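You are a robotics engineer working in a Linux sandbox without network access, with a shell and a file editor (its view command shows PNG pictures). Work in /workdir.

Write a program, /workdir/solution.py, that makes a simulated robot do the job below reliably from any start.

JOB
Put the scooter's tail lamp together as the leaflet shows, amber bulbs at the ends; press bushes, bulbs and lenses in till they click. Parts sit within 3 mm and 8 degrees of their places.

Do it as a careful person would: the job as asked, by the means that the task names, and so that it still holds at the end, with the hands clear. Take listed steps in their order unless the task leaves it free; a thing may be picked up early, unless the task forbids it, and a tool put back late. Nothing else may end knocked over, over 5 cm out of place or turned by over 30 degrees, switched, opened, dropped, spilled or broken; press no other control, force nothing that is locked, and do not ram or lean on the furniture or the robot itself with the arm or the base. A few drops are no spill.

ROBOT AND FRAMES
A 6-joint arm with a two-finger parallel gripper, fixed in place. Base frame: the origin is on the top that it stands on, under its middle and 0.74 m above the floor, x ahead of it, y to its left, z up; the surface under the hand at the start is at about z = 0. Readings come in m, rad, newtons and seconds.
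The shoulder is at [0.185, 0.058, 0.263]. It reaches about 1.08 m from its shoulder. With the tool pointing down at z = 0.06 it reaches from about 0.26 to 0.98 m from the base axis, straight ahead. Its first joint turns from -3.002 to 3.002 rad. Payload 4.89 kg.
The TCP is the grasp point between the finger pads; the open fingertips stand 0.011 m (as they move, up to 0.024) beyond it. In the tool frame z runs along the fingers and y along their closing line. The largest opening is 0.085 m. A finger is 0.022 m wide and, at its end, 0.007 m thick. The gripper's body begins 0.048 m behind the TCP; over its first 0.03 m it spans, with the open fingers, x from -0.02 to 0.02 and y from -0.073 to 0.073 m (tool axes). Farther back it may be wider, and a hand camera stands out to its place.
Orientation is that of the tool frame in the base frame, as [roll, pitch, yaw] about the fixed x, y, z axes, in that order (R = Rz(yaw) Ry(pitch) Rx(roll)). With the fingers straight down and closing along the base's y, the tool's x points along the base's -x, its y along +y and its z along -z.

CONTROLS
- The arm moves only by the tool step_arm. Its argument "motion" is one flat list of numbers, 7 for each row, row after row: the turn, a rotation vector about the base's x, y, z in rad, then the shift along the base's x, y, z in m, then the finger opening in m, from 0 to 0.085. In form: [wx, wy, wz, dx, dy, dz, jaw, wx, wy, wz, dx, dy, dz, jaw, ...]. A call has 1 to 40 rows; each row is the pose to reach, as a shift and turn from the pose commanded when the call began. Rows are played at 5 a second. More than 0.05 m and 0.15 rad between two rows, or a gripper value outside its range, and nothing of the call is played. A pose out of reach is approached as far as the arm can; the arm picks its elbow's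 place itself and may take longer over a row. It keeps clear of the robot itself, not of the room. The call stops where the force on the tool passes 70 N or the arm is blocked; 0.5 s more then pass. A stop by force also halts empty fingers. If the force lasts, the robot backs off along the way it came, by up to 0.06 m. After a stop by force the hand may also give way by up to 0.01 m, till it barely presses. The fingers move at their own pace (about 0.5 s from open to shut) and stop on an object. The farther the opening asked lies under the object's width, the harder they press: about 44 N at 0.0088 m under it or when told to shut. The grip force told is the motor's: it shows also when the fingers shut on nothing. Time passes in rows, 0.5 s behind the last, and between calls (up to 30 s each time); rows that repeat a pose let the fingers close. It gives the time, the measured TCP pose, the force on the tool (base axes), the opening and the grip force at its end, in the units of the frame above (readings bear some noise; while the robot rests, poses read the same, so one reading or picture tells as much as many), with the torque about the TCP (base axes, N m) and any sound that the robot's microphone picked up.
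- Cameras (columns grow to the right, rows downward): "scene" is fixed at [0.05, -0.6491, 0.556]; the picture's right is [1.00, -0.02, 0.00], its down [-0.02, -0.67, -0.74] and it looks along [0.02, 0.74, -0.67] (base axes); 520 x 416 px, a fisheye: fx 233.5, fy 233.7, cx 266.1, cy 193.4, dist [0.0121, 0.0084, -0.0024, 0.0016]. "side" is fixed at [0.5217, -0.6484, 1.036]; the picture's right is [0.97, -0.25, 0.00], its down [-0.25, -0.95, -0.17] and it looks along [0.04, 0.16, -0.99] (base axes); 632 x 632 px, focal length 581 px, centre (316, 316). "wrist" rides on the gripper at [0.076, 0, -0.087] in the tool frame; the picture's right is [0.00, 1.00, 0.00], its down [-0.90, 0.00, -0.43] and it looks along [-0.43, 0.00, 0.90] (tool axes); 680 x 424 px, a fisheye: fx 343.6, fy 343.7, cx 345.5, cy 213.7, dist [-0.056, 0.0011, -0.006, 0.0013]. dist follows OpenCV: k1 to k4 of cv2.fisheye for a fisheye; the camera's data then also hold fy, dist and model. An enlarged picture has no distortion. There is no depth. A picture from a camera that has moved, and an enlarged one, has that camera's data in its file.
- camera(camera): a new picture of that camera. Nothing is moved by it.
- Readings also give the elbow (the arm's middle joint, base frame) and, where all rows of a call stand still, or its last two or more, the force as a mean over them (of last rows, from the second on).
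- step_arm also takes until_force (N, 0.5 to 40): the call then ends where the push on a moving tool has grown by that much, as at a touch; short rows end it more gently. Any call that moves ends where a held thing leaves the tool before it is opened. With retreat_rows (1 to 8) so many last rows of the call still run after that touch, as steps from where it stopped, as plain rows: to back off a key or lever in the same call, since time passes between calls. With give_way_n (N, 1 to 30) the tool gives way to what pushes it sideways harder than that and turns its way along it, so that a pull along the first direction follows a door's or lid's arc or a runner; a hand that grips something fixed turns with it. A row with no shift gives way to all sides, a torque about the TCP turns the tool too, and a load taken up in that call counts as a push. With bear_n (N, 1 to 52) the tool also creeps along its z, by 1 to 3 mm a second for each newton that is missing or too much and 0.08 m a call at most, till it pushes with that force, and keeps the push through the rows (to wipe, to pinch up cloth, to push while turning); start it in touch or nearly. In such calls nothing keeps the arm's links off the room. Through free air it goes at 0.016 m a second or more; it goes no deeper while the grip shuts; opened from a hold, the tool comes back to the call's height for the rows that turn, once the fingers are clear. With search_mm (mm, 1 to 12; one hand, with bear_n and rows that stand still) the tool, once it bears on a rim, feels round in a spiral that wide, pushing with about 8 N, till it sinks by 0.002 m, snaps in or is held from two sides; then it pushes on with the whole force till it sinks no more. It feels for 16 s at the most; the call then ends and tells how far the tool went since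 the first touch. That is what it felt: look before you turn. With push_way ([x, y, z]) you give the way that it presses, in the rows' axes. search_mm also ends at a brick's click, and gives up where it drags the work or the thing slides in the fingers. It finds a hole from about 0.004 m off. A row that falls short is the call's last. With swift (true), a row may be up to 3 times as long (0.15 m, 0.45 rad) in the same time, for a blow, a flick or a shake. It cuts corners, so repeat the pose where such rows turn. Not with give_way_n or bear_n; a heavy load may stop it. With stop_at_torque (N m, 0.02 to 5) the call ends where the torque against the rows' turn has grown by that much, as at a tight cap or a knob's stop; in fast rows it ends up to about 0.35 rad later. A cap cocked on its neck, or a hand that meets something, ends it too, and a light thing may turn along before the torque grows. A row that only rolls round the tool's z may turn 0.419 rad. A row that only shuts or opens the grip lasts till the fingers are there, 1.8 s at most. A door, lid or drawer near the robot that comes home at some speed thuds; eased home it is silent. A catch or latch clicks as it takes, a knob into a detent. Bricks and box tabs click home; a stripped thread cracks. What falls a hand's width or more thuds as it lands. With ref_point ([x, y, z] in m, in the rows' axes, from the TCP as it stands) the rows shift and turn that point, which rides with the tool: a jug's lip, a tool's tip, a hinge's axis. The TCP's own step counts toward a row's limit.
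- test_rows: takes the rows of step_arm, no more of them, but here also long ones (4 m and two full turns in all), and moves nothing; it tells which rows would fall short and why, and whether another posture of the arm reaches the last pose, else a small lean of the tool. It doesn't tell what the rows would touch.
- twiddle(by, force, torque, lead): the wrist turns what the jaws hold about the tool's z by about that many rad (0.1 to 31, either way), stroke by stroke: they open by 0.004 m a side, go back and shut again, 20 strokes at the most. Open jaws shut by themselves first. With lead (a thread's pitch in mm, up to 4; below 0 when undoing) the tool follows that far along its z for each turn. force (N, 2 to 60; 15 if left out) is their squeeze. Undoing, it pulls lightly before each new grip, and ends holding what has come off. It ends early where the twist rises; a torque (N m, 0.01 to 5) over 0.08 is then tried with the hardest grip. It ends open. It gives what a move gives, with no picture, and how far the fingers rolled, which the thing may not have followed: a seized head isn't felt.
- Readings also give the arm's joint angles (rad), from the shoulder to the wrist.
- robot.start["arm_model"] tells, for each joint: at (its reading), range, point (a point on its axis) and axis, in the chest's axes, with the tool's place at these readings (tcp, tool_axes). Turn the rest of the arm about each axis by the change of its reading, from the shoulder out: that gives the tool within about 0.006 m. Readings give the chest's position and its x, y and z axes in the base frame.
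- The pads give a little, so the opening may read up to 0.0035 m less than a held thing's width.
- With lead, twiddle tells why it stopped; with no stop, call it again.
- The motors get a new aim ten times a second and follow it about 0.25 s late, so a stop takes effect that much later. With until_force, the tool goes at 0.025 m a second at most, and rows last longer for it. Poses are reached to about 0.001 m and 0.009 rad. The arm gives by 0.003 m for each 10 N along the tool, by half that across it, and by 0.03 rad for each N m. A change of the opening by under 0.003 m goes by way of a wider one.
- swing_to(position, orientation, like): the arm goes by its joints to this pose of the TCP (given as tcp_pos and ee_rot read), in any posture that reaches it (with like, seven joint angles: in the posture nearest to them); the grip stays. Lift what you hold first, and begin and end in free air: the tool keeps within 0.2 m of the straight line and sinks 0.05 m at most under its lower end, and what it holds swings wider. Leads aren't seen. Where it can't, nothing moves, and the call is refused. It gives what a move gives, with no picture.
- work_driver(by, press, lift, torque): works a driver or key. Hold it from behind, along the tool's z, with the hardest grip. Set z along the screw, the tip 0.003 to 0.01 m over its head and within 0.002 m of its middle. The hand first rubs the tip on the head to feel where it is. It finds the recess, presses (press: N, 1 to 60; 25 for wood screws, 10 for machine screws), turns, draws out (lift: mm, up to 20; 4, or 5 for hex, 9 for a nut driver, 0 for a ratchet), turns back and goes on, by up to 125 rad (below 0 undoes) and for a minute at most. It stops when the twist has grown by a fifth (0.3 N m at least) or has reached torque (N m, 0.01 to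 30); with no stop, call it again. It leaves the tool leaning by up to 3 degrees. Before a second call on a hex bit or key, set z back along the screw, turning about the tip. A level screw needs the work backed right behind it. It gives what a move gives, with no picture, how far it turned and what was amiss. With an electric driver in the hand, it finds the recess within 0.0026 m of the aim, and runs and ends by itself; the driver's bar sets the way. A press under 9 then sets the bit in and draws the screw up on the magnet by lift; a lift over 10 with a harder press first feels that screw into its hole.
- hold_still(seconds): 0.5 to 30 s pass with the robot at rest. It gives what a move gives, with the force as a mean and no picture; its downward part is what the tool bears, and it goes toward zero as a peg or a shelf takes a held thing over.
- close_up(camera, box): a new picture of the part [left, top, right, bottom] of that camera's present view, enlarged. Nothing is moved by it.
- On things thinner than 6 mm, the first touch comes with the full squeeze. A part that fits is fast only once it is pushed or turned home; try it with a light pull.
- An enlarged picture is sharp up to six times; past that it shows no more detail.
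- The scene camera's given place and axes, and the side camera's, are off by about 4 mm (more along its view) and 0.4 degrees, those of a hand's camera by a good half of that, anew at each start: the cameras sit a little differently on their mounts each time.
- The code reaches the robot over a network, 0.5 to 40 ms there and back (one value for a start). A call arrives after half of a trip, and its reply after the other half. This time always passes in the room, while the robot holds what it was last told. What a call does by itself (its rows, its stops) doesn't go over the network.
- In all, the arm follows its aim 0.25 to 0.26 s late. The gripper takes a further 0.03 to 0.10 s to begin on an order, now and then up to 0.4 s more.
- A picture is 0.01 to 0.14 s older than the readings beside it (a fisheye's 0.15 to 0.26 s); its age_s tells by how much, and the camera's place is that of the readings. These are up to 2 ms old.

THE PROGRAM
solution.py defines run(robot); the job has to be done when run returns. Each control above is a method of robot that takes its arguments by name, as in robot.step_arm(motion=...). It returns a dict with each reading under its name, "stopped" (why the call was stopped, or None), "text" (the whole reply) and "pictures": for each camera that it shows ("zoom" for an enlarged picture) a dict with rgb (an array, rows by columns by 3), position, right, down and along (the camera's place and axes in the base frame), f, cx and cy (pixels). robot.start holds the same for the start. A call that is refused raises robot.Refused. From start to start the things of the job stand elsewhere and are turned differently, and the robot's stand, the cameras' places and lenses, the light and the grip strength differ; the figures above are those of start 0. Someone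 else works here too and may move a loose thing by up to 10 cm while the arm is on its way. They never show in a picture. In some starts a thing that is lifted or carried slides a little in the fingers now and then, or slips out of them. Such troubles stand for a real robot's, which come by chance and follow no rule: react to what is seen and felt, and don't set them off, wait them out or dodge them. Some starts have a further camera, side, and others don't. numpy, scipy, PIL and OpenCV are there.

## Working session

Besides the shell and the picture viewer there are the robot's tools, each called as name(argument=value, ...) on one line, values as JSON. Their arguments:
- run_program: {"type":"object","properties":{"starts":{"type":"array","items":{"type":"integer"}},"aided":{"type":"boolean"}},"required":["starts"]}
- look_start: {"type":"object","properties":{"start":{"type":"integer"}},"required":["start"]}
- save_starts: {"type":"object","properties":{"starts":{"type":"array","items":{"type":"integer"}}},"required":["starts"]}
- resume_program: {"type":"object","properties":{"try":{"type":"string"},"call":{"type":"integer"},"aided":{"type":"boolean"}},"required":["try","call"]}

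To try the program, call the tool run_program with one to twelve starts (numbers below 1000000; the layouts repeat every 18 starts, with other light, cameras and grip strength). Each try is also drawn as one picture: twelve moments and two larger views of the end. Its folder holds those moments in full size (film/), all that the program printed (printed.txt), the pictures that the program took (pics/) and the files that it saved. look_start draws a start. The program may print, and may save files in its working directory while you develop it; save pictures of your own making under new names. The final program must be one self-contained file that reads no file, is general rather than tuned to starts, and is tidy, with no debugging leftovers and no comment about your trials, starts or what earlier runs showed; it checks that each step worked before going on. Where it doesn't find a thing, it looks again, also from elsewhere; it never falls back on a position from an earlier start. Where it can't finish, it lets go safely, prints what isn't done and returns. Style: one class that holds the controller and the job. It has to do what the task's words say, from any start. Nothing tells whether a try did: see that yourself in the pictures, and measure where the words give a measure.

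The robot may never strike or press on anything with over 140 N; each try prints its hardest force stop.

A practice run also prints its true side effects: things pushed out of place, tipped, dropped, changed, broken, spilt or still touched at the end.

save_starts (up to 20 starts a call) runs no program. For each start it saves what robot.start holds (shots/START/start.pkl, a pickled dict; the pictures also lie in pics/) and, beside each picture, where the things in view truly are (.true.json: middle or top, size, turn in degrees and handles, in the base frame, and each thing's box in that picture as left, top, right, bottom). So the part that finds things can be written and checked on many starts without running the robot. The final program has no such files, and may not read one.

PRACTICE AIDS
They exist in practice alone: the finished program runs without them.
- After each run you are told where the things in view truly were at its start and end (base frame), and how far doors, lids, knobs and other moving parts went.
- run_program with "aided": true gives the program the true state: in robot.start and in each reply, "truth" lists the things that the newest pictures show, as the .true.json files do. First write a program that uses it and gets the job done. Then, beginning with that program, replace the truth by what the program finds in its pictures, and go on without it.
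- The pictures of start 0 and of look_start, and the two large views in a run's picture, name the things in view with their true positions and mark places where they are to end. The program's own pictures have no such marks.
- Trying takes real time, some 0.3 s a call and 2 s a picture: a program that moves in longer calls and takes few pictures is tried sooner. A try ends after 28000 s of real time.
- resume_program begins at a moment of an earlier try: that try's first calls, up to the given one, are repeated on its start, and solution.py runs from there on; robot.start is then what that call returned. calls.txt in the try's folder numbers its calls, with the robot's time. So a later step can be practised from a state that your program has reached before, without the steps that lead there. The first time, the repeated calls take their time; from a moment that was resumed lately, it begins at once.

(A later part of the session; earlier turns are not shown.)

```bash
cd /workdir; cat src/50_bench.py; sed -n 1,330p src/60_job.py
```

```text
# ---------------------------------------------------------------- the bench and what stands on it

CELL, EXTENT = 0.002, 0.66
GRID = plane((-EXTENT, -EXTENT), (EXTENT, EXTENT), CELL, 0.0).astype(np.float32)
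LEVELS = np.array([0.004, 0.007, 0.013, 0.018, 0.024, 0.028, 0.034, 0.041, 0.045, 0.057, 0.065, 0.08, 0.1, 0.125, 0.15,
                   0.18, 0.215, 0.25, 9.0])
WOOD_TOP, UNKNOWN_TOP, LEAFLET_TOP, LEAFLET_RISE = 0.018, 0.057, 0.25, 1.5


def cells_of(points):
    return (points[..., :2] + EXTENT) / CELL


def shaped(mask, operation, radius):
    return cv2.morphologyEx(mask.astype(np.uint8), operation, disc(radius / CELL)) > 0


def big_patches(mask, area):
    _, labels, stats, _ = cv2.connectedComponentsWithStats(mask.astype(np.uint8), connectivity=4)
    return mask & (stats[:, cv2.CC_STAT_AREA] * CELL ** 2 > area)[labels]


def block_of(points):
    """The heights of a convex thing whose top is level."""
    heights = np.zeros(GRID.shape[:2], np.float32)
    hull = cv2.convexHull(np.int32(np.round((cells_of(points) - 0.5) * 16)))
    return cv2.fillConvexPoly(heights, hull, float(points[:, 2].max()), shift=4)


HOUSING = np.maximum.reduce([block_of(corners(0.244, 0.102, 0.006) + [0, 0.011, 0]), block_of(corners(0.23, 0.066, 0.034)),
                             block_of(corners(0.214, 0.052, 0.04))]
                            + [block_of(ring(0.014, LUG_TOP) + [x, LUG_Y, 0]) for x in LUGS])


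def bench_signs(view):
    """What a view shows at each cell: anything at all, plainly the bench, nearly the bench, paper or wall, wood."""
    pixels = project(view, GRID)
    shown = (sample(view.sight, pixels, 0.0) > 0.5) & ((GRID - view.position) @ view.axes[2] > 0.05)
    warm, light = (sample(view.tones[name], pixels, 0.0) for name in ("warm", "light"))
    wood = (warm > 0.35) & (sample(view.tones["amber"], pixels, 0.0) < 0.9) & (sample(view.tones["red"], pixels, 0.0) < 0.4)
    return shown & np.array([shown, (abs(blur(warm, 1)) < 0.055) & (light > -0.8) & (light < 0.45),
                             (abs(warm) < 0.3) & (light > -1.0) & (light < 0.45),
                             (warm > 0.04) & (warm < 0.25) & (light > 0.1), wood])


def chart(signs, parts):
    """Heights of what stands on the bench apart from the parts. Leaflets lean back from their foot,
    and beyond the bench's edges there may be walls."""
    shown, bench, nearly, paper, wood = signs
    known = np.maximum.reduce([HOUSING] + [block_of(body_of(part)) for part in parts]) > 0
    top = big_patches(shaped(bench > 0, cv2.MORPH_OPEN, 0.006), 0.01)
    inside = block_of(np.concatenate([GRID[top][::7], corners(0.25, 0.13, 0)]) + UP) > 0
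    wood = shaped((nearly == 0) & (wood > 0.4 * shown), cv2.MORPH_CLOSE, 0.007) & ~shaped(HOUSING > 0, cv2.MORPH_DILATE, 0.008)
    wood = shaped(wood, cv2.MORPH_OPEN, 0.004)
    near = shaped(known | wood, cv2.MORPH_DILATE, 0.014)
    other = shaped((nearly == 0) & ~near, cv2.MORPH_OPEN, 0.004)
    leaflets = big_patches((paper > 0) & ~top & inside & ~shaped(known | wood, cv2.MORPH_DILATE, 0.006), 0.004)
    rows = np.arange(len(GRID))[:, None]
    leaflets = np.maximum.accumulate(rows * shaped(leaflets, cv2.MORPH_CLOSE, 0.02)) > np.maximum.accumulate(rows * top)
    depth = np.cumsum(leaflets, 0)
    depth -= np.maximum.accumulate(np.where(leaflets, 0, depth), 0)
    ramp = np.minimum(depth * CELL * LEAFLET_RISE + 0.004 * leaflets, LEAFLET_TOP)
    feet = GRID[..., 1][depth == 1]
    behind = GRID[..., 1] - (np.median(feet) if len(feet) else EXTENT)
    walls = ~inside | (behind > LEAFLET_TOP / LEAFLET_RISE)
    heights = np.maximum.reduce([HOUSING, wood * WOOD_TOP, (other & ~leaflets) * UNKNOWN_TOP, ramp, walls * LEVELS[-1]])
    return Record(heights=heights.astype(np.float32), wood=wood, bench=inside & ~leaflets, unseen=shown == 0, in_front=behind < 0.06)


def distance_layers(heights):
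    """For each level, how far every cell is from the nearest thing that rises over the level below."""
    return [cv2.distanceTransform((heights <= below + 1e-4).astype(np.uint8), cv2.DIST_L2, 5) * CELL - CELL / 2
            for below in np.r_[0, LEVELS[:-1]]]


def clearance(layers, points):
    """The gaps between points and the bench with all on it; below zero inside things."""
    cells = cells_of(points)
    z = gaps = points[..., 2]
    for level, layer in zip(LEVELS, layers):
        aside = sample(layer, cells)
        gaps = np.minimum(gaps, np.where(aside > 0, np.hypot(aside, np.maximum(z - level, 0)), np.maximum(z - level, -0.02)))
    return gaps


# ---------------------------------------------------------------- the controller and the job

class Setback(Exception):
    """A step went wrong in a way that calls for a new look and another attempt."""


class Lost(Setback):
    """Something was not found although it was looked for everywhere."""


class LampAssembler:
    NEAR, FAR = 0.19, 0.31

    def __init__(self, robot):
        self.robot = robot
        self.origin, self.frame, self.mount_error = np.zeros(3), np.eye(3), np.zeros(6)
        self.jaw, self.held, self.clicks = WIDEST, None, 0
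        self.loose, self.seated, self.last_seen, self.failed_grasps = [], [], None, []
        self.tint, self.signs, self.bench, self.layers = None, None, None, None
        self.read(robot.start)

        model = robot.start["arm_model"]
        points, axes = np.array(model["point"]), np.array(model["axis"])
        links = [np.linalg.norm(np.cross(points[j] - points[i], axes[i])) for i, j in ((1, 3), (3, 4))]
        self.arm = Record(shoulder=robot.start["chest position"] + points[0], stretch=sum(links),
                          offset=(points[6] - points[0]) @ axes[1], wrist=abs((points[6] - points[5]) @ axes[5]),
                          hand=abs((model["tcp"] - points[5]) @ axes[6]))
        view = self.view_of(robot.start, "wrist")
        self.camera = Record(position=(view.position - view.tcp) @ view.tool, axes=view.axes @ view.tool, f=view.f,
                             centre=view.centre, dist=view.dist, size=np.array(view.rgb.shape[1::-1]))

    # ------------------------------------------------------------ the arm

    def read(self, reply):
        self.reply = reply
        axes = self.frame.T @ Rotation.from_euler("xyz", reply["ee_rot"]).as_matrix()
        self.pose = pose_of((reply["tcp_pos"] - self.origin) @ self.frame, axes)

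    def shoulder(self):
        return (self.arm.shoulder - self.origin) @ self.frame

    def posture(self, poses):
        """For tool poses: whether the arm reaches them, its first and last joint, and where its wrist begins."""
        arm, axes, shoulder = self.arm, tool_axes(poses), self.shoulder()
        centre = poses[..., :3] - arm.hand * axes[..., 2] - shoulder
        radius = np.hypot(centre[..., 0], centre[..., 1])
        first = np.arctan2(centre[..., 1], centre[..., 0]) - np.arcsin(np.minimum(arm.offset / radius, 1))
        across = np.stack([-np.sin(first), np.cos(first), np.zeros_like(first)], -1)
        link = unit(np.cross(axes[..., 2], across))
        wrist = centre - arm.wrist * link - arm.offset * across
        last = np.arctan2((np.cross(axes[..., 0], link) * axes[..., 2]).sum(-1), -(link * axes[..., 0]).sum(-1))
        reached = (radius > 0.24) & (np.linalg.norm(wrist, axis=-1) < arm.stretch - 0.006) & (abs(last) < 2.9)
        return Record(reached=reached, first=first, last=last, wrist=wrist + shoulder)

    def room(self, poses, opening, held=None):
        """The least gap that the hand, the wrist and a held part have at each pose; -1 where it is out of reach."""
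        balls = hand_balls(opening)
        if held:
            points = along_edges(body_of(held)[::5 if is_round(held.kind) else 1])
            balls = np.concatenate([balls, np.pad(points, ((0, 0), (0, 1)))])
        posture = self.posture(poses)
        gaps = np.full(len(poses), -1.0)
        if posture.reached.any():
            poses, wrist = poses[posture.reached], posture.wrist[posture.reached]
            hand = clearance(self.layers, in_tool_frames(poses, balls[:, :3])) - balls[:, 3]
            gaps[posture.reached] = np.minimum(hand.min(1), clearance(self.layers[:-1], wrist[None])[0] - 0.085)
        return gaps

    def wrist_turn(self, poses):
        return abs(self.posture(poses).last - self.reply["joint angles"][-1])

    def unwound(self, goal):
        """The goal with its heading counted the way round that the last joint can turn."""
        here, there = self.posture(self.pose), self.posture(goal)
        expected = wrap(there.first - here.first) - (there.last - self.reply["joint angles"][-1])
        return np.r_[goal[:3], self.pose[3] + expected + wrap(goal[3] - self.pose[3] - expected), goal[4:]]

    def motion_to(self, poses):
        axes = tool_axes(self.pose)
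        rows = [np.r_[self.frame @ turn_between(axes, tool_axes(pose)), self.frame @ (pose - self.pose)[:3], self.jaw] for pose in poses]
        return np.ravel(rows).tolist()

    def play(self, poses, **options):
        """Moves through poses and counts the clicks that are heard. Gives the reason if the move was stopped."""
        for first in range(0, len(poses), 20):
            if first and np.linalg.norm((poses[first - 1] - self.pose)[:3]) > 0.008:
                return "the arm fell short"
            self.read(self.robot.step_arm(motion=self.motion_to(poses[first:first + 20]), **options))
            self.debug_move(options)  #D
            heard = self.reply.get("heard", "")
            self.clicks += heard.count("snap") - heard.count("pop")
            if self.reply["stopped"]:
                return self.reply["stopped"]
        return None

    def stay(self, rows, **options):
        return self.play([self.pose] * rows, **options)

    def line(self, goal, length=0.04, **options):
        goal = np.r_[goal[:3], self.pose[3] + wrap(goal[3] - self.pose[3]), goal[4:]]
        return self.play(np.vstack([steps(self.pose, goal, length), goal]), **options)

    def settle(self, goal, within=0.0006):
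        for _ in range(3):
            if np.linalg.norm((goal - self.pose)[:2]) > within or abs(goal[2] - self.pose[2]) > 1.5 * within:
                self.line(goal, 0.01)

    def rise(self, height):
        goal = raised(self.pose, height)
        for _ in range(2):
            if not self.line(goal, 0.008):
                break

    def set_jaw(self, opening):
        self.jaw = float(np.clip(opening, 0, WIDEST))
        self.stay(3)

    def route(self, goal, opening, above):
        """The bends of the lowest clear way to a goal: up, across (toward the lamp first, if need be) and down."""
        ends = np.array([self.pose, self.unwound(goal)])
        balls = hand_balls(opening)
        beside_walls = sample(self.layers[-1], cells_of(in_tool_frames(ends, balls[:, :3]))) - balls[:, 3]
        needed = np.clip(beside_walls.min() - 0.002, -0.003, 0.005)
        for ceiling, inward in ((0.13, 0), (0.2, 0.1), (0.34, 0), (0.34, 0.1), (0.34, 0.25)):
            for height in np.arange(0.03, ceiling, 0.01):
                high = ends.copy()
                high[:, 2] = np.maximum(ends[:, 2] + [0, above], height)
                inner = high.copy()
                way = [0, -0.06] - high[:, :2]
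                inner[:, :2] += unit(way) * np.minimum(np.linalg.norm(way, axis=1), inward)[:, None]
                bends = [ends[0], high[0], inner[0], inner[1], high[1], ends[1]]
                poses = steps_through(bends[1:-1], 0.012, 0.1)
                if self.posture(poses).reached.all() and self.room(raised(poses, -0.007), opening, self.held).min() > needed:
                    if "fall short" not in self.robot.test_rows(motion=self.motion_to(steps_through(bends, 0.1, 0.3)[-40:]))["text"]:
                        return bends
                    print("   falls short", goal.round(2), ceiling, inward)  #D
                    break
        return None

    def first_way(self, goals, opening, above=0.0):
        """Of goals in order of preference, the number of the first that a way leads to, and that way."""
        left = np.arange(len(goals))
        for _ in range(6):
            if len(left):
                bends = self.route(goals[left[0]], opening, above)
                if bends:
                    return left[0], bends
                left = left[np.linalg.norm(wrap(goals[left] - goals[left[0]]) * [8, 8, 8, 1, 2, 2], axis=1) > 0.35]
        raise Setback("there is no clear way")

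    def travel(self, goals, opening=None):
        """Goes to the first of some poses that a way leads to; the fingers take a new opening once they have risen."""
        goals, opening = np.reshape(goals, (-1, 6)), self.jaw if opening is None else opening
        number, bends = self.first_way(goals, opening)
        if opening != self.jaw:
            self.play(steps(bends[0], bends[1], 0.008))
            self.set_jaw(opening)
            bends = bends[1:]
        legs = [np.vstack([steps(a, b, 0.04 if np.hypot(*(b - a)[:2]) > 0.001 else 0.02), b])
                for a, b in zip(bends, bends[1:]) if np.linalg.norm(b - a) > 0.001]
        stopped = self.play(np.vstack(legs + [bends[-1]]))
        self.mind_grip()
        if stopped or np.linalg.norm((self.pose - bends[-1])[:3]) > 0.012:
            raise Setback("a move ended early")
        return goals[number]

    # ------------------------------------------------------------ looking

    def view_of(self, reply, name):
        picture = reply["pictures"][name]
        u, _, vt = np.linalg.svd(np.array([picture["right"], picture["down"], picture["along"]]))
        view = Record(rgb=picture["rgb"].astype(np.float32), position=(picture["position"] - self.origin) @ self.frame,
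                      axes=u @ vt @ self.frame, f=np.array([picture["f"], picture.get("fy", picture["f"])]),
                      centre=np.array([picture["cx"], picture["cy"]]), dist=picture.get("dist"),
                      tcp=self.pose[:3], tool=tool_axes(self.pose), opening=self.reply["opening"])
        self.debug_picture(reply, name, view)  #D
        return remounted(view, self.mount_error)

    def zoom(self, target, width):
        """An enlarged picture of about `width` around a point."""
        camera = self.camera
        local = (target - self.pose[:3]) @ tool_axes(self.pose)
        half = min(camera.f[0] * np.arctan(width / 2 / np.linalg.norm(local - camera.position)), camera.size.min() / 2)
        middle = np.clip(project(camera, local), half, camera.size - half)
        view = self.view_of(self.robot.close_up(camera="wrist", box=np.r_[middle - half, middle + half].tolist()), "zoom")
        return view if self.tint is None else add_tones(view, self.tint)

    def viewpoints(self, target, distance, headings, pitches):
        """Poses whose camera looks at a target from a distance, its view pitched up from straight down."""
        camera = self.camera
        squint = np.arctan2(-camera.axes[2, 0], camera.axes[2, 2])
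        poses = np.array([[0, 0, 0, heading, pitch - squint, 0] for heading in headings for pitch in pitches])
        poses[:, :3] = target - tool_axes(poses) @ (camera.position + distance * camera.axes[2])
        return poses

    def look_at(self, target, distance, width, other=None):
        """A picture of a place from as nearly above as there is room for, or from well aside of another view."""
        poses = np.concatenate([self.viewpoints(target, distance * stretch, np.arange(24) * np.pi / 12, (0, 0.2, 0.45, 0.6, 0.8, 1.0))
                                for stretch in (1, 1.25, 1.6)])
        along = tool_axes(poses) @ self.camera.axes[2]
        cost = np.arccos(-along[:, 2].clip(-1, 1)) + 0.15 * self.wrist_turn(poses) + 2 * (np.arange(len(poses)) // (len(poses) // 3))
        if other:
            cost += 8 * np.maximum(0.45 - np.arccos((along @ other.axes[2]).clip(-1, 1)), 0)
        self.travel(ranked(poses, cost, self.room(raised(poses, -0.008), WIDEST) > 0.008), WIDEST)
        view = self.zoom(target, width)
        self.signs += bench_signs(view)
        return view

    def look_twice(self, target, width):
        first = self.look_at(target, self.NEAR, width)
        return [first, self.look_at(target, self.NEAR, width, first)]

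    def rechart(self, without=None):
        """Brings the heights up to date with what is known, leaving out the part that is being taken."""
        parts = self.loose + self.seated
        self.bench = chart(self.signs, parts)
        heights = self.bench.heights
        if without and is_round(without.kind) and without.position[2] > 0.003:
            heights = np.where(self.bench.wood, np.minimum(heights, 0.013 if without.kind.family == "bush" else 1), heights)
        self.layers = distance_layers(np.maximum.reduce([heights] + [block_of(body_of(part)) for part in parts if part is not without]))

    # ------------------------------------------------------------ the lamp

    def scan(self):
        """Swings over the bench, high up, till two pictures agree on the lamp. Gives its middle and yaw, and the wide pictures."""
        foot = self.arm.shoulder * [1, 1, 0]
        headings = np.arange(-1.05, 1.1, 0.35) * (1 if self.pose[1] < foot[1] else -1)
        self.line(raised(self.pose, 0.36 - self.pose[2]))
        views, earlier = [], []
        for distance in (0.72, 0.52, 0.9):
            for heading in headings:
                goal = np.r_[foot + about_z(heading) @ [0.42, 0, 0.36], heading, distance - 0.62, 0]
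                self.play(np.vstack([steps(self.pose, self.unwound(goal), 0.04), goal, goal]))
                views.append(self.view_of(self.robot.camera(camera="wrist"), "wrist"))
                ahead = foot + about_z(heading) @ [distance, 0, 0]
                found = lamp_candidates(self.zoom(ahead, 0.65), ahead[:2] - 0.45, ahead[:2] + 0.45, 0.001)[:3]
                for _, middle, yaw in found:
                    if any(np.linalg.norm(middle - other) < 0.015 for _, other, _ in earlier):
                        return middle, yaw, views
                earlier += found
            headings = headings[::-1]
        raise Setback("the lamp was not found")

    def take_frame(self, middle, yaw, views):
        """Reckons from the lamp's frame from now on, and charts the bench anew from the views."""
        turned = about_z(yaw)
        self.origin, self.frame = self.origin + self.frame @ middle, self.frame @ turned
        self.read(self.reply)
        for view in views:
            view.position, view.tcp = (view.position - middle) @ turned, (view.tcp - middle) @ turned
            view.axes, view.tool = view.axes @ turned, turned.T @ view.tool
        self.signs = sum(bench_signs(add_tones(view, self.tint)).astype(np.uint16) for view in views)
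        self.rechart()

    def find_lamp(self):
        """Finds the lamp, then measures its place and the camera's mounting error from several sides."""
        middle, yaw, wide = self.scan()
        self.tint = bench_tint(wide[-1], middle)
        bearing = np.arctan2(*(middle - self.arm.shoulder)[1::-1])
        goal = self.unwound(self.viewpoints(middle + UP * SOCKET_TOP, 0.34, [bearing], [0.3])[0])
        self.play(np.vstack([steps(self.pose, goal, 0.04), goal, goal]))
        close = [self.zoom(middle + UP * SOCKET_TOP, 0.3)]
        for _, middle, yaw in lamp_candidates(close[0], middle[:2] - 0.15, middle[:2] + 0.15, 0.0005)[:1] or [(0, middle, yaw)]:
            self.take_frame(middle, facing_lugs(close[0], middle, yaw), wide + close)
        sides = ((1.57, 0.44, 0.19), (0.8, 0.8, 0.24), (0, 0.44, 0.22), (-1.57, 0.44, 0.19), (-2.3, 0.3, 0.22))
        for swing in (0, 0.4, -0.4):
            for heading, pitch, distance in sides:
                poses = self.viewpoints(UP * SOCKET_TOP, distance, heading + swing + np.array([0, 0.3, -0.3]), [pitch])
                with suppress(Setback):
                    self.travel(poses[self.room(poses, WIDEST) > 0.012])
                    close.append(self.zoom(UP * SOCKET_TOP, 0.2))
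            middle, yaw, error, misfit = calibrate(close, np.zeros(3), 0.0)
            print("LAMP", (self.origin + self.frame @ middle).round(4), np.degrees(yaw + np.arctan2(self.frame[1, 0], self.frame[0, 0])).round(2), (error * 1e3).round(1), round(misfit, 2), len(close))  #D
            if len(close) >= 5 and misfit < 1:
                self.mount_error = error
                self.take_frame(middle, yaw, [remounted(view, error) for view in wide + close])
                return
        raise Setback("the lamp could not be measured")

    # ------------------------------------------------------------ knowing where the parts are

    def wanted(self):
        return [kind for kind in KINDS if sum(part.kind is kind for part in self.seated) < len(kind.seats)]

    def is_seated(self, part):
        return any(np.linalg.norm((middle_of(part) - middle_of(other))[:2]) < 0.012 for other in self.seated if other.kind is part.kind)

    def forget(self, part):
        self.loose = [other for other in self.loose if other is not part]

    def believe(self, part):
        """Takes a part into the list of loose ones, unless a better match lies in its way."""
        def overlaps(other):
            reach = 0.4 * sum(max(thing.kind.size[1], 0.022) for thing in (part, other))
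            return np.linalg.norm((middle_of(part) - middle_of(other))[:2]) < reach

        rivals = [other for other in self.loose if overlaps(other)]
        if all(other.score < part.score for other in rivals):
            self.loose = [other for other in self.loose if not overlaps(other)] + [part]

    def notice(self, view, around, radius, kinds):
        for kind in kinds:
            for part, *_ in spot_parts(view, kind, around, radius):
                x, y, _ = middle = middle_of(part)
                on_bench = sample(self.bench.bench.astype(np.float32), cells_of(middle)[None, None])[0, 0] > 0.5
                if on_bench and (abs(x) > 0.11 or abs(y) > 0.03) and part.score > (0.78 if kind.line else 0.5) and not self.is_seated(part):
                    self.believe(part)

    def search(self, around, radius, kind=None, distance=FAR):
        """Looks over the bench within `radius` of a place: all of it, or till a part of the given kind shows."""
        open_cells = np.linalg.norm((GRID - around)[..., :2], axis=-1) < radius
        open_cells &= abs(np.linalg.norm((GRID - self.shoulder())[..., :2], axis=-1) - 0.66) < 0.46
        known = [id(part) for part in self.loose]
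        for _ in range(16):
            self.rechart()
            open_cells &= self.bench.in_front
            left = cv2.blur((open_cells & (self.bench.bench | self.bench.unseen)).astype(np.float32), (100, 100))
            if left.max() < 0.03 or any(part.kind is kind and id(part) not in known for part in self.loose):
                break
            worth = np.where(open_cells, left * (1 - 0.7 * np.linalg.norm((GRID - self.pose[:3])[..., :2], axis=-1)), -1)
            target = GRID.reshape(-1, 3)[worth.argmax()].astype(float)
            open_cells &= np.linalg.norm(GRID - target, axis=-1) > 0.06
            try:
                view = self.look_at(target, distance, 0.45)
            except Setback:
                continue
            self.rechart()
            self.notice(view, target, 0.17, self.wanted())
            in_sight = sample(view.sight, project(view, GRID + UP * 0.012), 0.0) > 0.5
            open_cells &= ~(shaped(in_sight, cv2.MORPH_ERODE, 0.036) & (abs(GRID - target).max(-1) < 0.17))
```

```bash
cd /workdir; sed -n 331,730p src/60_job.py
```

```text
        self.rechart()

    def examine(self, kind, around, radius):
        """Looks closely at a place from two sides. Gives the loose part of a kind that lies there, or None."""
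        views = self.look_twice(around, kind.size[0] + 2 * radius + 0.03)
        part = locate(kind, views, around, radius, self.is_seated)
        self.debug_part("examined", part, views)  #D
        if part:
            part = along_rest(views[0], part) if kind.family == "seal" else part
            part.score += 1
            self.believe(part)
        return part

    def looks_for(self, kind):
        """Looks ever more widely for a part of a kind, pausing after each look."""
        if self.last_seen is not None:
            if (abs(self.last_seen[:2]) < [0.15, 0.09]).all():
                yield self.examine(kind, np.r_[self.last_seen[0], 0, SOCKET_TOP], 0.06)
            yield self.search(self.last_seen, 0.15, kind)
        yield self.search(np.zeros(3), 0.45, kind)
        for x in (ENDS[0], 0, ENDS[1]):
            yield self.examine(kind, np.r_[x, 0, SOCKET_TOP], 0.06)
        yield self.search(np.zeros(3), 0.6, kind, 0.26)

    def find(self, kind):
        """A loose part of a kind with its exact pose."""
        def promise(part):
            return min(part.score, 0.8) + 0.3 * part.axes[2, 2] - np.linalg.norm(middle_of(part) - self.pose[:3])

        def is_open(part):
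            return part.kind is kind and sum(np.linalg.norm(middle_of(part) - place) < 0.015 for place in empty) < 2

        looks, empty = self.looks_for(kind), []
        while len(empty) < 12:
            self.rechart()
            guess = max(filter(is_open, self.loose), key=promise, default=None)
            if guess:
                self.forget(guess)
                part = self.examine(kind, middle_of(guess), 0.025)
                if part:
                    return part
                empty.append(middle_of(guess))
                self.search(empty[-1], 0.15, kind)
            elif next(looks, False) is False:
                break
        raise Lost(f"no {kind.name} was found")

    # ------------------------------------------------------------ taking hold

    def grasps(self, part, leans):
        """The ways to grip a part with the given leans that leave room for the hand, best first."""
        kind, handling, axis = part.kind, HANDLING[part.kind.family], part.axes[:, 2]
        width = kind.size[1]
        if is_round(kind):
            headings = np.arange(24) * np.pi / 12 if abs(axis[2]) > 0.97 else np.arctan2(axis[1], axis[0]) + np.array([0, np.pi])
        else:
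            four_ways = kind.size[0] == width and not (kind.family == "seal" and part.position[2] > 0.004)
            headings = np.arctan2(part.axes[1, 0], part.axes[0, 0]) + np.arange(0, 4, 1 if four_ways else 2) * np.pi / 2
        contact = placed(part, UP * (handling.height + 0.002 * min(axis[2], 0)))
        plain = leans == [0] and is_upright(part)
        offsets = [0, 0.002, -0.002] + ([] if plain else [0.0045, -0.0045])
        depths = {min(depth, contact[2] - 0.0008) for depth in (handling.depth, handling.depth if plain else 0.0025)}
        rolls = [0] if plain or is_round(kind) else [0, 0.1, -0.1]
        options = np.array(list(itertools.product(headings, leans, rolls, offsets, depths)))
        _, lean, roll, offset, depth = options.T
        poses = np.pad(options[:, :3], ((0, 0), (3, 0)))
        pads = np.stack([offset, 0 * offset, fingertip(width) - depth - abs(roll) * width / 2], -1)
        poses[:, :3] = contact - (tool_axes(poses) @ pads[..., None])[..., 0]
        cost = 0.1 * self.wrist_turn(poses) + abs(lean) + 20 * abs(roll) + 150 * abs(offset) + 200 * (handling.depth - depth)
        for failed in self.failed_grasps:
            cost += 3 * (np.linalg.norm(wrap(poses - failed) * [8, 8, 8, 1, 1, 1], axis=1) < 0.3)
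        closed = np.where(self.posture(raised(poses, 0.045)).reached, self.room(poses, width), -1)
        found = []
        for spare, extra in ((0.013, 0), (0.008, 0.4)):
            gaps = np.minimum(closed, self.room(poses, width + spare))
            found += [Record(pose=poses[i], opening=width + spare, gap=gaps[i], cost=cost[i] + extra + 350 * max(0.006 - gaps[i], 0))
                      for i in np.nonzero(gaps > 0.0005)[0]]
        return sorted(found, key=lambda grasp: grasp.cost)

    def choose_grasp(self, part):
        """A grasp from which the part can be put in, or failing that, one for setting it down where it is easier to take."""
        self.rechart(without=part)
        resting_costs = {}
        for leans in ([0], LEANS) if is_upright(part) else (LEANS,):
            grasps = self.grasps(part, leans)
            for grasp in grasps if leans is LEANS else []:
                held = squared_up(seen_from(grasp.pose, part))
                key = tuple(np.round(np.r_[held.position * 1000, held.axes[:, 2] * 30]))
                if key not in resting_costs:
                    resting_costs[key] = resting_pose(held)[0]
                grasp.cost += resting_costs[key]
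            grasps = sorted((grasp for grasp in grasps if np.isfinite(grasp.cost)), key=lambda grasp: grasp.cost)
            with suppress(Setback):
                lifted = np.array([raised(grasp.pose, 0.002) for grasp in grasps])
                return grasps[self.first_way(lifted, part.kind.size[1] + 0.013, 0.045)[0]]
        return None

    def mind_grip(self):
        """Notices a part that has left the fingers."""
        if self.held and self.reply["opening"] < self.held.kind.size[1] - min(HANDLING[self.held.kind.family].squeeze - 0.0012, 0.004):
            self.last_seen, self.held = middle_of(carried_at(self.pose, self.held)), None
            raise Setback("it slipped out of the fingers")

    def pick(self, part, grasp):
        """Takes hold of a part, after a last look from just above it."""
        kind = part.kind
        lowest_finger = (finger_points(grasp.opening) @ tool_axes(grasp.pose).T)[:, 2].min() + grasp.pose[2]
        above = body_of(part)[:, 2].max() + 0.016 - lowest_finger
        self.rechart()
        self.travel(raised(grasp.pose, above), grasp.opening)
        view = self.zoom(middle_of(part), kind.size[0] * 1.3 + 0.03)
        now = fit_part(part, [view], (0.003, 0.003, 1e-5, 1e-4, 1e-4, 0.05))
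        self.debug_part("pregrasp", now, [view], part)  #D
        self.last_seen = middle_of(part)
        if now.score < 0.5 or np.linalg.norm(middle_of(now) - middle_of(part)) > 0.003:
            raise Setback("it is no longer where it was")
        self.settle(raised(grasp.pose, above))
        if self.line(raised(grasp.pose, 0.004), 0.005, until_force=5) or self.line(grasp.pose, 0.002, until_force=5):
            if self.pose[2] - grasp.pose[2] > 0.002:
                self.rise(above)
                raise Setback("a finger met something")
        else:
            self.settle(grasp.pose, 0.001)
        if kind.family == "seal":
            # The pad that arrives first tips a seal, so it is centred and freed again before it is gripped.
            self.set_jaw(kind.size[1] + 0.0002)
            self.set_jaw(kind.size[1] + 0.0035)
            if part.position[2] < 0.002:
                self.line(raised(self.pose, -0.004), 0.0005, until_force=1.5)
        self.set_jaw(kind.size[1] - HANDLING[kind.family].squeeze)
        self.forget(part)
        if is_on_bench(part):
            self.signs[2] += block_of(body_of(part)) > 0
        held = squared_up(seen_from(self.pose, part))
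        print("  grip", (1e3 * (self.pose - grasp.pose)[:3]).round(1), self.reply["opening"], self.reply["grip_force"], "held", (middle_of(held) * 1e3).round(1))  #D
        pinched = placed(held, UP * HANDLING[kind.family].height)
        z = held.axes[:, 2] if kind.family == "bulb" else unit(held.axes[:, 2] * [1, 0, 1])
        y = unit([0, 1, 0] - z[1] * z)
        self.held = Record(kind=kind, position=pinched * [1, 0, 1] - z * HANDLING[kind.family].height, axes=np.stack([np.cross(y, z), y, z], -1))
        self.mind_grip()
        self.rechart()
        self.rise(0.012)
        self.mind_grip()

    def look_in_hand(self):
        """Measures how the part sits in the fingers now."""
        expected = carried_at(self.pose, self.held)
        view = self.zoom(middle_of(expected), expected.kind.size[0] * 1.3 + 0.03)
        tool = tool_axes(self.pose)
        steady = fit_part(expected, [view], (0.002, 0.0003, 1e-5, 1e-4, 1e-4, 1e-4), tool, (0.002, 0.001))
        free = fit_part(expected, [view], (0.005, 0.0005, 0.005, 0.01, 0.2, 0.01), tool)
        self.debug_held(view, expected, steady, free)  #D
        best = free if free.score > steady.score + 0.15 and free.score > 0.6 else steady
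        if best.score > 0.5:
            self.held = squared_up(seen_from(self.pose, best))

    def let_go(self):
        """Opens a little, draws the fingers up clear of the part and gives the part as it was left."""
        part, self.held = carried_at(self.pose, self.held), None
        self.set_jaw(part.kind.size[1] + 0.008)
        self.rise(0.025)
        self.last_seen = middle_of(part)
        return part

    def set_down(self):
        """Stands the held part on a free spot of the bench where it can be taken from straight above."""
        self.look_in_hand()
        _, pose = resting_pose(self.held)
        if pose is None:
            pose = raised(self.pose * [0, 0, 1, 0, 1, 1], -body_of(carried_at(self.pose, self.held))[:, 2].min())
        spots = GRID[::10, ::10].reshape(-1, 3).astype(float)
        spots = spots[self.layers[0][::10, ::10].ravel() > self.held.kind.size[0] / 2 + 0.04]
        upright = [np.column_stack([spots + [0, 0, 0.04], np.tile([heading, 0, 0], (len(spots), 1))]) for heading in (0, np.pi / 2)]
        spots = spots[(np.minimum(*(self.room(poses, WIDEST) for poses in upright)) > 0.012)
                      & (abs(np.linalg.norm((spots - self.shoulder())[:, :2], axis=1) - 0.62) < 0.22)]
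        spots = spots[np.argsort(np.linalg.norm(spots - self.pose[:3], axis=1) + 0.5 * np.linalg.norm(spots, axis=1))][:150]
        poses = np.array([np.r_[spot + about_z(angle) @ pose[:3], pose[3] + angle, pose[4:]]
                          for spot in spots for angle in np.arange(12) * np.pi / 6]).reshape(-1, 6)
        usable = self.room(raised(poses, 0.015), self.jaw + 0.015) > 0.012
        if not is_upright(carried_at(pose, self.held)):
            for lean in (0.8, -0.8):
                leaning = np.column_stack([poses[:, :2], np.full(len(poses), 0.05), poses[:, 3], np.tile([lean, 0], (len(poses), 1))])
                usable &= self.room(leaning, self.jaw + 0.015) > 0.012
        cost = np.linalg.norm((poses - self.pose)[:, :2], axis=1) + 0.5 * np.linalg.norm(poses[:, :2], axis=1) + 0.03 * self.wrist_turn(poses)
        goal = raised(self.travel(raised(ranked(poses, cost, usable), 0.015)), -0.015)
        print("  set down at", goal.round(3))  #D
        self.line(raised(goal, 0.003), 0.004, until_force=4)
        self.line(raised(goal, -0.003), 0.0008, until_force=2.5)
        self.mind_grip()
        print("  touched", (1e3 * (self.pose - goal)[:3]).round(1), self.reply["wrist_force"])  #D
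        part = self.let_go()
        part.score = 2.0
        self.believe(part)

    def drag(self, part):
        """Draws a part toward the open with the closed fingertips on its top. Tells whether there was a way to."""
        if not is_on_bench(part):
            return False
        body = body_of(part)
        top = np.r_[middle_of(part)[:2], body[:, 2].max()]
        edge = along_edges(body) * [1, 1, 0]
        shifts = np.concatenate([ring(length, 0, 24) for length in (0.02, 0.04, 0.06)])
        gaps = np.array([sample(self.layers[0], cells_of(edge + shifts[:, None] * share)) for share in np.linspace(0, 1, 7)])
        free = (gaps > np.minimum(gaps[0] - 0.001, 0.004)).all((0, 2))
        from_walls = sample(self.layers[-4], cells_of(top + shifts)[None])[0]
        beyond_reach = np.linalg.norm((top + shifts - self.shoulder())[:, :2], axis=1) - 0.85
        worth = np.minimum(gaps[-1].min(1), 0.02) + np.minimum(from_walls, 0.11) - np.maximum(beyond_reach, 0)
        poses = np.array([[0, 0, 0, heading, lean, 0] for heading in np.arange(24) * np.pi / 12 for lean in (0, 0.25, 0.5, 0.7)])
        poses[:, :3] = top - tool_axes(poses)[..., 2] * fingertip(0) + UP * 0.011 * np.sin(poses[:, 4:5])
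        cost = poses[:, 4] + 0.05 * self.wrist_turn(poses)
        for shift in ranked(shifts, 0.1 * np.linalg.norm(shifts, axis=1) - worth, free):
            ways = [raised(poses, 0.03)] + [raised(poses, 0.006) + np.r_[shift * share, 0, 0, 0] for share in (0, 0.5, 1)]
            usable = np.minimum.reduce([self.room(way, 0) for way in ways]) > 0.005
            if usable.any():
                self.rechart()
                start = self.travel(raised(ranked(poses, cost, usable), 0.012), 0)
                print("  drag", start.round(3), shift.round(3))  #D
                self.line(raised(start, -0.012 - part.kind.size[2]), 0.002, until_force=2.5)
                self.line(self.pose + np.r_[shift, 0, 0, 0], 0.003, bear_n=4, push_way=[0, 0, -1])
                self.rise(start[2] + 0.01 - self.pose[2])
                part.position = part.position + 0.8 * shift
                return True
        return False

    # ------------------------------------------------------------ putting in

    def clicks_due(self):
        return sum(HANDLING[part.kind.family].clicks for part in self.seated)

    def feel_in(self, goal, width):
        """Lowers the held part into its seat, feeling round for it where it bears on the rim. Tells whether it went in."""
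        handling, clicks = HANDLING[self.held.kind.family], self.clicks

        def is_in():
            self.mind_grip()
            return self.clicks > clicks if handling.clicks else self.pose[2] - goal[2] < 0.0045

        if not handling.clicks:
            self.line(raised(goal, 0.0015), 0.0012, until_force=1.5)
            print("  lowered to", (1e3 * (self.pose - goal)[:3]).round(1), self.reply["wrist_force"])  #D
        for _ in range(3):
            before = self.pose
            if not is_in():
                self.stay(8, bear_n=handling.push, search_mm=width, push_way=[0, 0, -1])
                print("  search", width, "from", (1e3 * (before - goal)[:3]).round(1), "to", (1e3 * (self.pose - goal)[:3]).round(1), self.clicks, self.reply["wrist_force"], self.reply["opening"], str(self.reply["stopped"])[:30])  #D
            if before[2] - self.pose[2] < 0.0015:
                break
        return is_in()

    def put_in(self, seat):
        """Brings the held part into its seat, the fingers closing where there is room for them, and lets it go there."""
        family = self.held.kind.family
        to_rim, hover = HANDLING[family].rim - seat[2], HANDLING[family].hover - seat[2]
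        headings = np.array([0, np.pi]) + (np.pi / 2 if family == "bush" else 0)
        poses = np.array([pose_holding(self.held, seat, heading) for heading in headings])
        gaps = self.room(raised(poses, 0.004), self.jaw + 0.008)
        self.travel(raised(ranked(poses, 0.1 * self.wrist_turn(poses) - 300 * np.minimum(gaps, 0.002), gaps > -1), hover))
        heading = headings[abs(wrap(headings - self.pose[3])).argmin()]
        for width in (2, 4, 6):
            self.look_in_hand()
            goal = pose_holding(self.held, seat, heading)
            if np.hypot(goal[4], goal[5]) > 0.25:
                raise Setback("it sits askew in the fingers")
            self.settle(raised(goal, hover), 0.001)
            if not self.line(raised(goal, to_rim + 0.003), 0.005, until_force=4):
                self.settle(raised(goal, to_rim + 0.003))
            if self.feel_in(goal, width):
                self.let_go()
                return
            self.rise(goal[2] + hover - self.pose[2])
            self.mind_grip()
        raise Setback("it would not go in")

    def measure_seat(self, ideal):
        """How the part in or on a seat lies, from two pictures; None if none is there."""
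        views = self.look_twice(middle_of(ideal), ideal.kind.size[0] + 0.05)
        guesses = [ideal] + [moved(ideal, np.r_[UP * 0.003 - way * 0.002, np.cross(way, UP) * 0.09]) for way in ring(1, 0, 8)]
        guesses += [moved(ideal, np.r_[shift, 0, 0, 0]) for shift in ring(0.004, 0.006, 8)]
        fits = [fit_part(guess, views, (0.002, 0.002, 0.002, 0.05, 0.05, 0.05), reaches=(0.002, 0.0015, 0.001)) for guess in guesses]
        part = max(fits, key=lambda fit: fit.score - 5 * np.linalg.norm(fit.position - ideal.position))
        self.debug_part("seat", part, views, ideal)  #D
        return part if part.score > 0.65 else None

    def touch_top(self, part, opening, force):
        """Brings the fingertips down on a part till they bear with a force. Gives the pose that they came from."""
        top = np.r_[middle_of(part)[:2], body_of(part)[:, 2].max() + fingertip(opening)]
        poses = np.array([[*top, heading, 0, 0] for heading in np.arange(0, 2 * np.pi, np.pi if opening else np.pi / 2)])
        self.rechart()
        start = self.travel(raised(ranked(poses, self.wrist_turn(poses), self.posture(poses).reached), 0.016), opening)
        self.settle(raised(start, -0.012))
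        self.line(raised(start, -0.024), 0.001, until_force=force)
        return start

    def press(self, part):
        """Presses on a part's top with the closed fingertips."""
        start = self.touch_top(part, 0, HANDLING[part.kind.family].push)
        print("  pressed", part.kind.name, (1e3 * (self.pose - start)[2] + 16).round(1), self.clicks)  #D
        self.rise(start[2] - self.pose[2])

    def nudge(self, part, ideal):
        """Slides a part that hangs on its collar toward its place, with a fingertip bearing on each side of its rim."""
        way = (middle_of(ideal) - middle_of(part)) * [1, 1, 0]
        way -= 0.0015 * unit(part.axes[:, 2] * [1, 1, 0]) * (part.axes[2, 2] < 0.9993)
        start = self.touch_top(part, part.kind.size[1] - 0.0045, 2)
        goal = self.pose + np.r_[way, 0, 0, 0]
        self.play(np.vstack([steps(self.pose, goal, 0.0006)] + [goal] * 5), bear_n=3, push_way=[0, 0, -1])
        print("  nudged", (1e3 * way).round(1), (1e3 * (self.pose - start)[:3]).round(1), self.reply["wrist_force"])  #D
        self.rise(start[2] - self.pose[2])

    def confirm(self, ideal):
        """Whether a part is home in its seat: heard to click, or seen there. Helps one that is nearly home."""
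        clicks = HANDLING[ideal.kind.family].clicks
        for attempt in range(5):
            if clicks and self.clicks > self.clicks_due():
                return True
            part = self.measure_seat(ideal)
            if part is None:
                return False
            if is_home(part, ideal) and (attempt >= 2 or not clicks):
                return True
            if clicks and np.linalg.norm((middle_of(part) - middle_of(ideal))[:2]) > 0.0025:
                break
            self.press(part) if clicks else self.nudge(part, ideal)
        self.believe(part)
        return False

    def count_in(self, ideal):
        """Counts a part as done, and presses again on any that was heard to come loose."""
        self.seated.append(ideal)
        for part in self.seated[::-1]:
            if self.clicks < self.clicks_due() and part.kind.family == ideal.kind.family and HANDLING[part.kind.family].clicks:
                with suppress(Setback):
                    self.press(part)
        self.clicks = self.clicks_due()

    def fit_one(self, kind, seat):
        """Brings one part of a kind to a seat, starting over from a new look after any setback."""
        ideal = Record(kind=kind, position=np.array(seat), axes=np.eye(3))
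        self.last_seen, self.failed_grasps = None, []
        for _ in range(16):
            try:
                if self.held:
                    self.set_down()
                elif self.last_seen is not None and np.linalg.norm((self.last_seen - seat)[:2]) < 0.01 and self.confirm(ideal):
                    return self.count_in(ideal)
                part = self.find(kind)
                if is_home(part, ideal):
                    self.forget(part)
                    return self.count_in(ideal)
                grasp = self.choose_grasp(part)
                if (grasp is None or (kind.family == "lens" and grasp.cost > 2.5)) and self.drag(part):
                    continue
                if grasp is None:
                    raise Setback("there is no way to grip or move it")
                print("  grasp", grasp.pose.round(3), round(grasp.opening, 3), round(grasp.gap, 4), round(grasp.cost, 2))  #D
                self.failed_grasps.append(grasp.pose)
                self.pick(part, grasp)
                self.failed_grasps.pop()
                if abs(grasp.pose[4:]).max() < 0.15 and is_upright(part):
                    self.put_in(ideal.position)
            except Lost:
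                raise
            except (Setback, self.robot.Refused) as setback:
                print(f"{kind.name}: {setback}; trying again")
        raise Setback(f"the {kind.name} could not be put in")

    def withdraw(self):
        """Puts down whatever is still held and takes the hand well up."""
        for step in ([self.set_down] if self.held else []) + [lambda: self.rise(max(0.18 - self.pose[2], 0))]:
            try:
                step()
            except (Setback, self.robot.Refused):
                if self.held:
                    self.line(raised(self.pose, -self.pose[2]), 0.004, until_force=3)
                    self.let_go()

    def work(self):
        tasks = [(kind, seat) for kind in KINDS for seat in kind.seats]
        try:
            self.find_lamp()
            self.search(np.zeros(3), 0.42)
            print("FOUND", [(part.kind.name, round(part.score, 2)) for part in self.loose if part.score < 0.8], len(self.loose))  #D
            for kind, seat in tasks:
                print("==", kind.name, seat[0], self.reply["clock"])  #D
                self.fit_one(kind, seat)
            print("The lamp is put together.")
        except (Setback, self.robot.Refused) as setback:
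            print(f"Stopped: {setback}. Not in place:", ", ".join(kind.name for kind, _ in tasks[len(self.seated):]))
        self.withdraw()


def run(robot):
    LampAssembler(robot).work()
```

```bash
cd /workdir; cat dev/debug.py dev/drop.py dev/t11.py dev/t15.py dev/tr.sh dev/t10.py; ls runs | tail -30
```

```text
import pickle, time, traceback, gzip
NAMES = dict(zip(["blue mounting bush","square reflector","long reflector","amber flasher bulb","clear stop bulb","square grey seal","long grey seal","amber lens","red lens"], KINDS))
np.set_printoptions(suppress=True, linewidth=200)
class Debugged(LampAssembler):
    log = []; count = 0
    def debug_picture(self, reply, name, view):
        view.n = len(self.log); view.truth = [dict(t, p=(np.array(t['centre']) - self.origin) @ self.frame) for t in reply.get("truth") or []]
        self.log.append(dict(tag=name, picture={k: v for k, v in reply["pictures"][name].items() if k != "rgb"}, truth=reply.get("truth"), tcp=self.reply["tcp_pos"], rot=self.reply["ee_rot"], jaw=self.reply["opening"],
                             held=self.held and (self.held.kind.name, self.held.position, self.held.axes)))
    def vs_truth(self, part, view):
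        ts = [t for t in view.truth if NAMES.get(t['name']) is part.kind]
        if not ts: return ''
        t = min(ts, key=lambda t: np.linalg.norm(t['p'] - middle_of(part)))
        return 'err %s tilt %s' % (((middle_of(part) - t['p']) * 1e3).round(1), t['tilt'])
    def debug_part(self, what, part, views, before=None):
        if part is None: print('  ', what, 'NONE', [v.n for v in views]); return
        print('  ', what, [v.n for v in views], (middle_of(part) * 1e3).round(1), 'z', part.axes[:, 2].round(2), np.round(part.scores, 2),
              'moved %s' % ((middle_of(part) - middle_of(before)) * 1e3).round(1) if before else '', self.vs_truth(part, views[-1]))
    def debug_held(self, view, expected, *fits):
        T = tool_axes(self.pose)
        print('   inhand', view.n, *['| %.2f %s %s' % (f.score, ((middle_of(f) - middle_of(expected)) @ T * 1e3).round(1), np.degrees(turn_between(expected.axes, f.axes) @ T).round(1)) for f in fits], self.vs_truth(expected, view))
    def debug_move(self, options):
        self.count += 1; stopped = self.reply['stopped']
        if self.reply.get('heard', 'snap') != 'snap' or (stopped and not options): print('     [%.0f s]' % self.reply['clock'], self.reply.get('heard', ''), (stopped or '')[:60], self.reply['opening'])
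    def fit_one(self, kind, seat):
        self.checkpoint()
        super().fit_one(kind, seat)
    def checkpoint(self):
        state = {k: v for k, v in vars(self).items() if k not in ('robot', 'reply', 'layers', 'bench', 'count')}
        pickle.dump((state, KINDS), gzip.open('state_%d.pkl.gz' % self.robot.calls, 'wb', compresslevel=1))
        print('   (call %d)' % self.robot.calls)

class Counting:
    def __init__(self, robot, calls=0): self.inner, self.calls, self.start, self.Refused = robot, calls, robot.start, robot.Refused
    def __getattr__(self, name):
        def call(**k):
            self.calls += 1
            return getattr(self.inner, name)(**k)
        return call

def restored(robot, run, call):
    state, kinds = pickle.load(gzip.open('/workdir/runs/%s/state_%d.pkl.gz' % (run, call)))
    job = Debugged.__new__(Debugged); vars(job).update(state); job.robot = Counting(robot, call)
    for part in job.loose + job.seated: part.kind = KINDS[[k.name for k in kinds].index(part.kind.name)]
    job.failed_grasps = []; job.read(robot.start); job.bench = job.layers = None; job.rechart()
    return job

def make(robot): return Debugged(Counting(robot))
def go(job): job.work()

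def run(robot):
    job = make(robot)
    try:
        go(job)
    except Exception:
        traceback.print_exc(limit=-3, file=__import__('sys').stdout)
    print('CPU %.0f s, %d moves, %d pictures' % (time.process_time(), job.count, len(job.log)))
    pickle.dump(dict(log=job.log, middle=job.origin, yaw=np.arctan2(job.frame[1, 0], job.frame[0, 0]), error=job.mount_error, tint=job.tint,
                     heights=job.bench and job.bench.heights.astype(np.float16)), open('log.pkl', 'wb'))

import random, inspect
class Dropping(Debugged):
    chance, families = 1.0, ('bush', 'reflector', 'bulb', 'seal', 'lens')
    def fit_one(self, kind, seat):
        self.dice = random.Random(hash((round(float(self.origin[0]), 3), len(self.seated), SEED)))
        self.to_drop = kind.family in self.families and self.dice.random() < self.chance
        super().fit_one(kind, seat)
    def play(self, poses, **options):
        if self.held and self.to_drop and inspect.stack()[1].function == 'travel':
            self.to_drop = False
            k = self.dice.randrange(1, max(len(poses) - 2, 2)); poses = poses[:k + 2]
            if len(poses) > 20: super().play(poses[:-20]); poses = poses[-20:]
            motion = np.reshape(self.motion_to(poses), (-1, 7)); motion[-3:, 6] = min(self.jaw + 0.016, WIDEST)
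            self.read(self.robot.step_arm(motion=motion.ravel().tolist()))
            self.stay(3)
            print('  DROPPED', self.held.kind.name, 'at', (carried_at(self.pose, self.held).position * 1e3).round(), self.reply['opening'])
            return 'dropped'
        return super().play(poses, **options)
SEED = 1
def make(robot): return Dropping(Counting(robot))
import sys,re; sys.path.insert(0,'dev')
from t7 import *
# re-run locate on every "examined" pair of some runs
fam=sys.argv[1].split(','); bad=0; n=0
for r in sys.argv[2:]:
    V,L=got(r); kind=None
    for line in open(f'runs/{r}/trace.txt'):
        if line.startswith('== '): kind=[k for k in KINDS if line[3:].startswith(k.name)][0]
        m=re.match(r'\s+examined (NONE )?\[(\d+), (\d+)\]',line)
        if not m or kind.family not in fam: continue
        views=[add_tones(V[int(i)],L['tint']) for i in m.groups()[1:]]
        ts=[t for t in views[0].truth if NAMES.get(t['name']) is kind]
        if not ts: continue
        t=min(ts,key=lambda t:np.linalg.norm(project(views[0],t['p'])-views[0].rgb.shape[0]/2))
        if np.linalg.norm(project(views[0],t['p'])-views[0].rgb.shape[0]/2)>150: continue
        part=locate(kind,views,t['p']+[.003,-.002,0],.025,lambda p:False); n+=1
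        if part is None: print(r,m.groups(),kind.name,'NONE',t['tilt']); continue
        err=(middle_of(part)-t['p'])*1e3; tilt=np.degrees(np.arccos(part.axes[2,2].clip(-1,1)))
        if abs(err).max()>1.8 or abs(tilt-t['tilt'])>6 or 5<t['tilt']<175: print(r,m.groups(),kind.name,err,tilt.round(),t['tilt'],np.round(part.scores,2))
print(n,'pairs')
import sys; sys.path.insert(0,'dev')
from t7 import *
I=[]
for r in ('024_start15','024_start3','024_start0'):
    V,L=got(r); C=[]
    for v in V[1:]:
        for t in v.truth:
            if 'bulb' in t['name'] and 'block' not in t['name'] and t['tilt']>60:
                c=project(v,t['p']); sc=v.f[0]/((t['p']-v.position)@v.axes[2])
                if (c>30).all() and (c<v.rgb.shape[0]-30).all() and v.dist is None: C.append((sc,v,t))
    C.sort(key=lambda c:-c[0])
    for sc,v,t in C[:6]:
        add_tones(v,L['tint']); k=NAMES[t['name']]
        F=spot_parts(v,k,t['p'],.02)
        print(r,v.n,t['name'],round(sc),t['tilt'],(t['p']*1e3).round(),[[(round(float(p.score),2),p.axes[:,2].round(1).tolist()) for p in f[:3]] for f in F])
        I.append(draw(v,F[0][0] if F else Record(kind=k,position=t['p']-UP*.0165,axes=np.eye(3)),200))
save('tmp/a.png',grid(I,6))
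#!/bin/bash
# dev/tr.sh RUN : the notable lines of a run's traces
for d in /workdir/runs/$1_start*; do echo "### ${d##*/}"; grep -E 'FOUND \[\(|again|NONE|drag|pressed|nudged|falls short|CPU|pop|thud|DROPPED|Error|Stopped|File |blocked|force on|search [46]' $d/trace.txt | grep -v 'snap stopped' | cut -c1-${2:-130} | uniq -c | sed 's/^ *1 //' | head -${3:-14}; done
import sys; sys.path.insert(0,'dev')
from t7 import *
r=sys.argv[1]; V,L=got(r); I=[]
for n in map(int,sys.argv[2].split(',')):
    v=V[n]; im=cv2.resize(v.rgb.astype(np.uint8),(300,300),interpolation=cv2.INTER_AREA); cv2.putText(im,str(n),(3,14),0,.5,(0,255,0),1); I.append(im)
save('tmp/a.png',grid(I,4))
016_start17
016_start5
016_start6
016_start7
017_start12
018_start12
019_start12
020_start10
020_start11
020_start12
020_start16
020_start17
020_start6
021_start10
021_start12
021_start17
021_start2
021_start4
021_start8
022_start1
022_start13
022_start14
022_start15
022_start5
022_start9
023_start4
024_start0
024_start15
024_start3
024_start7
```

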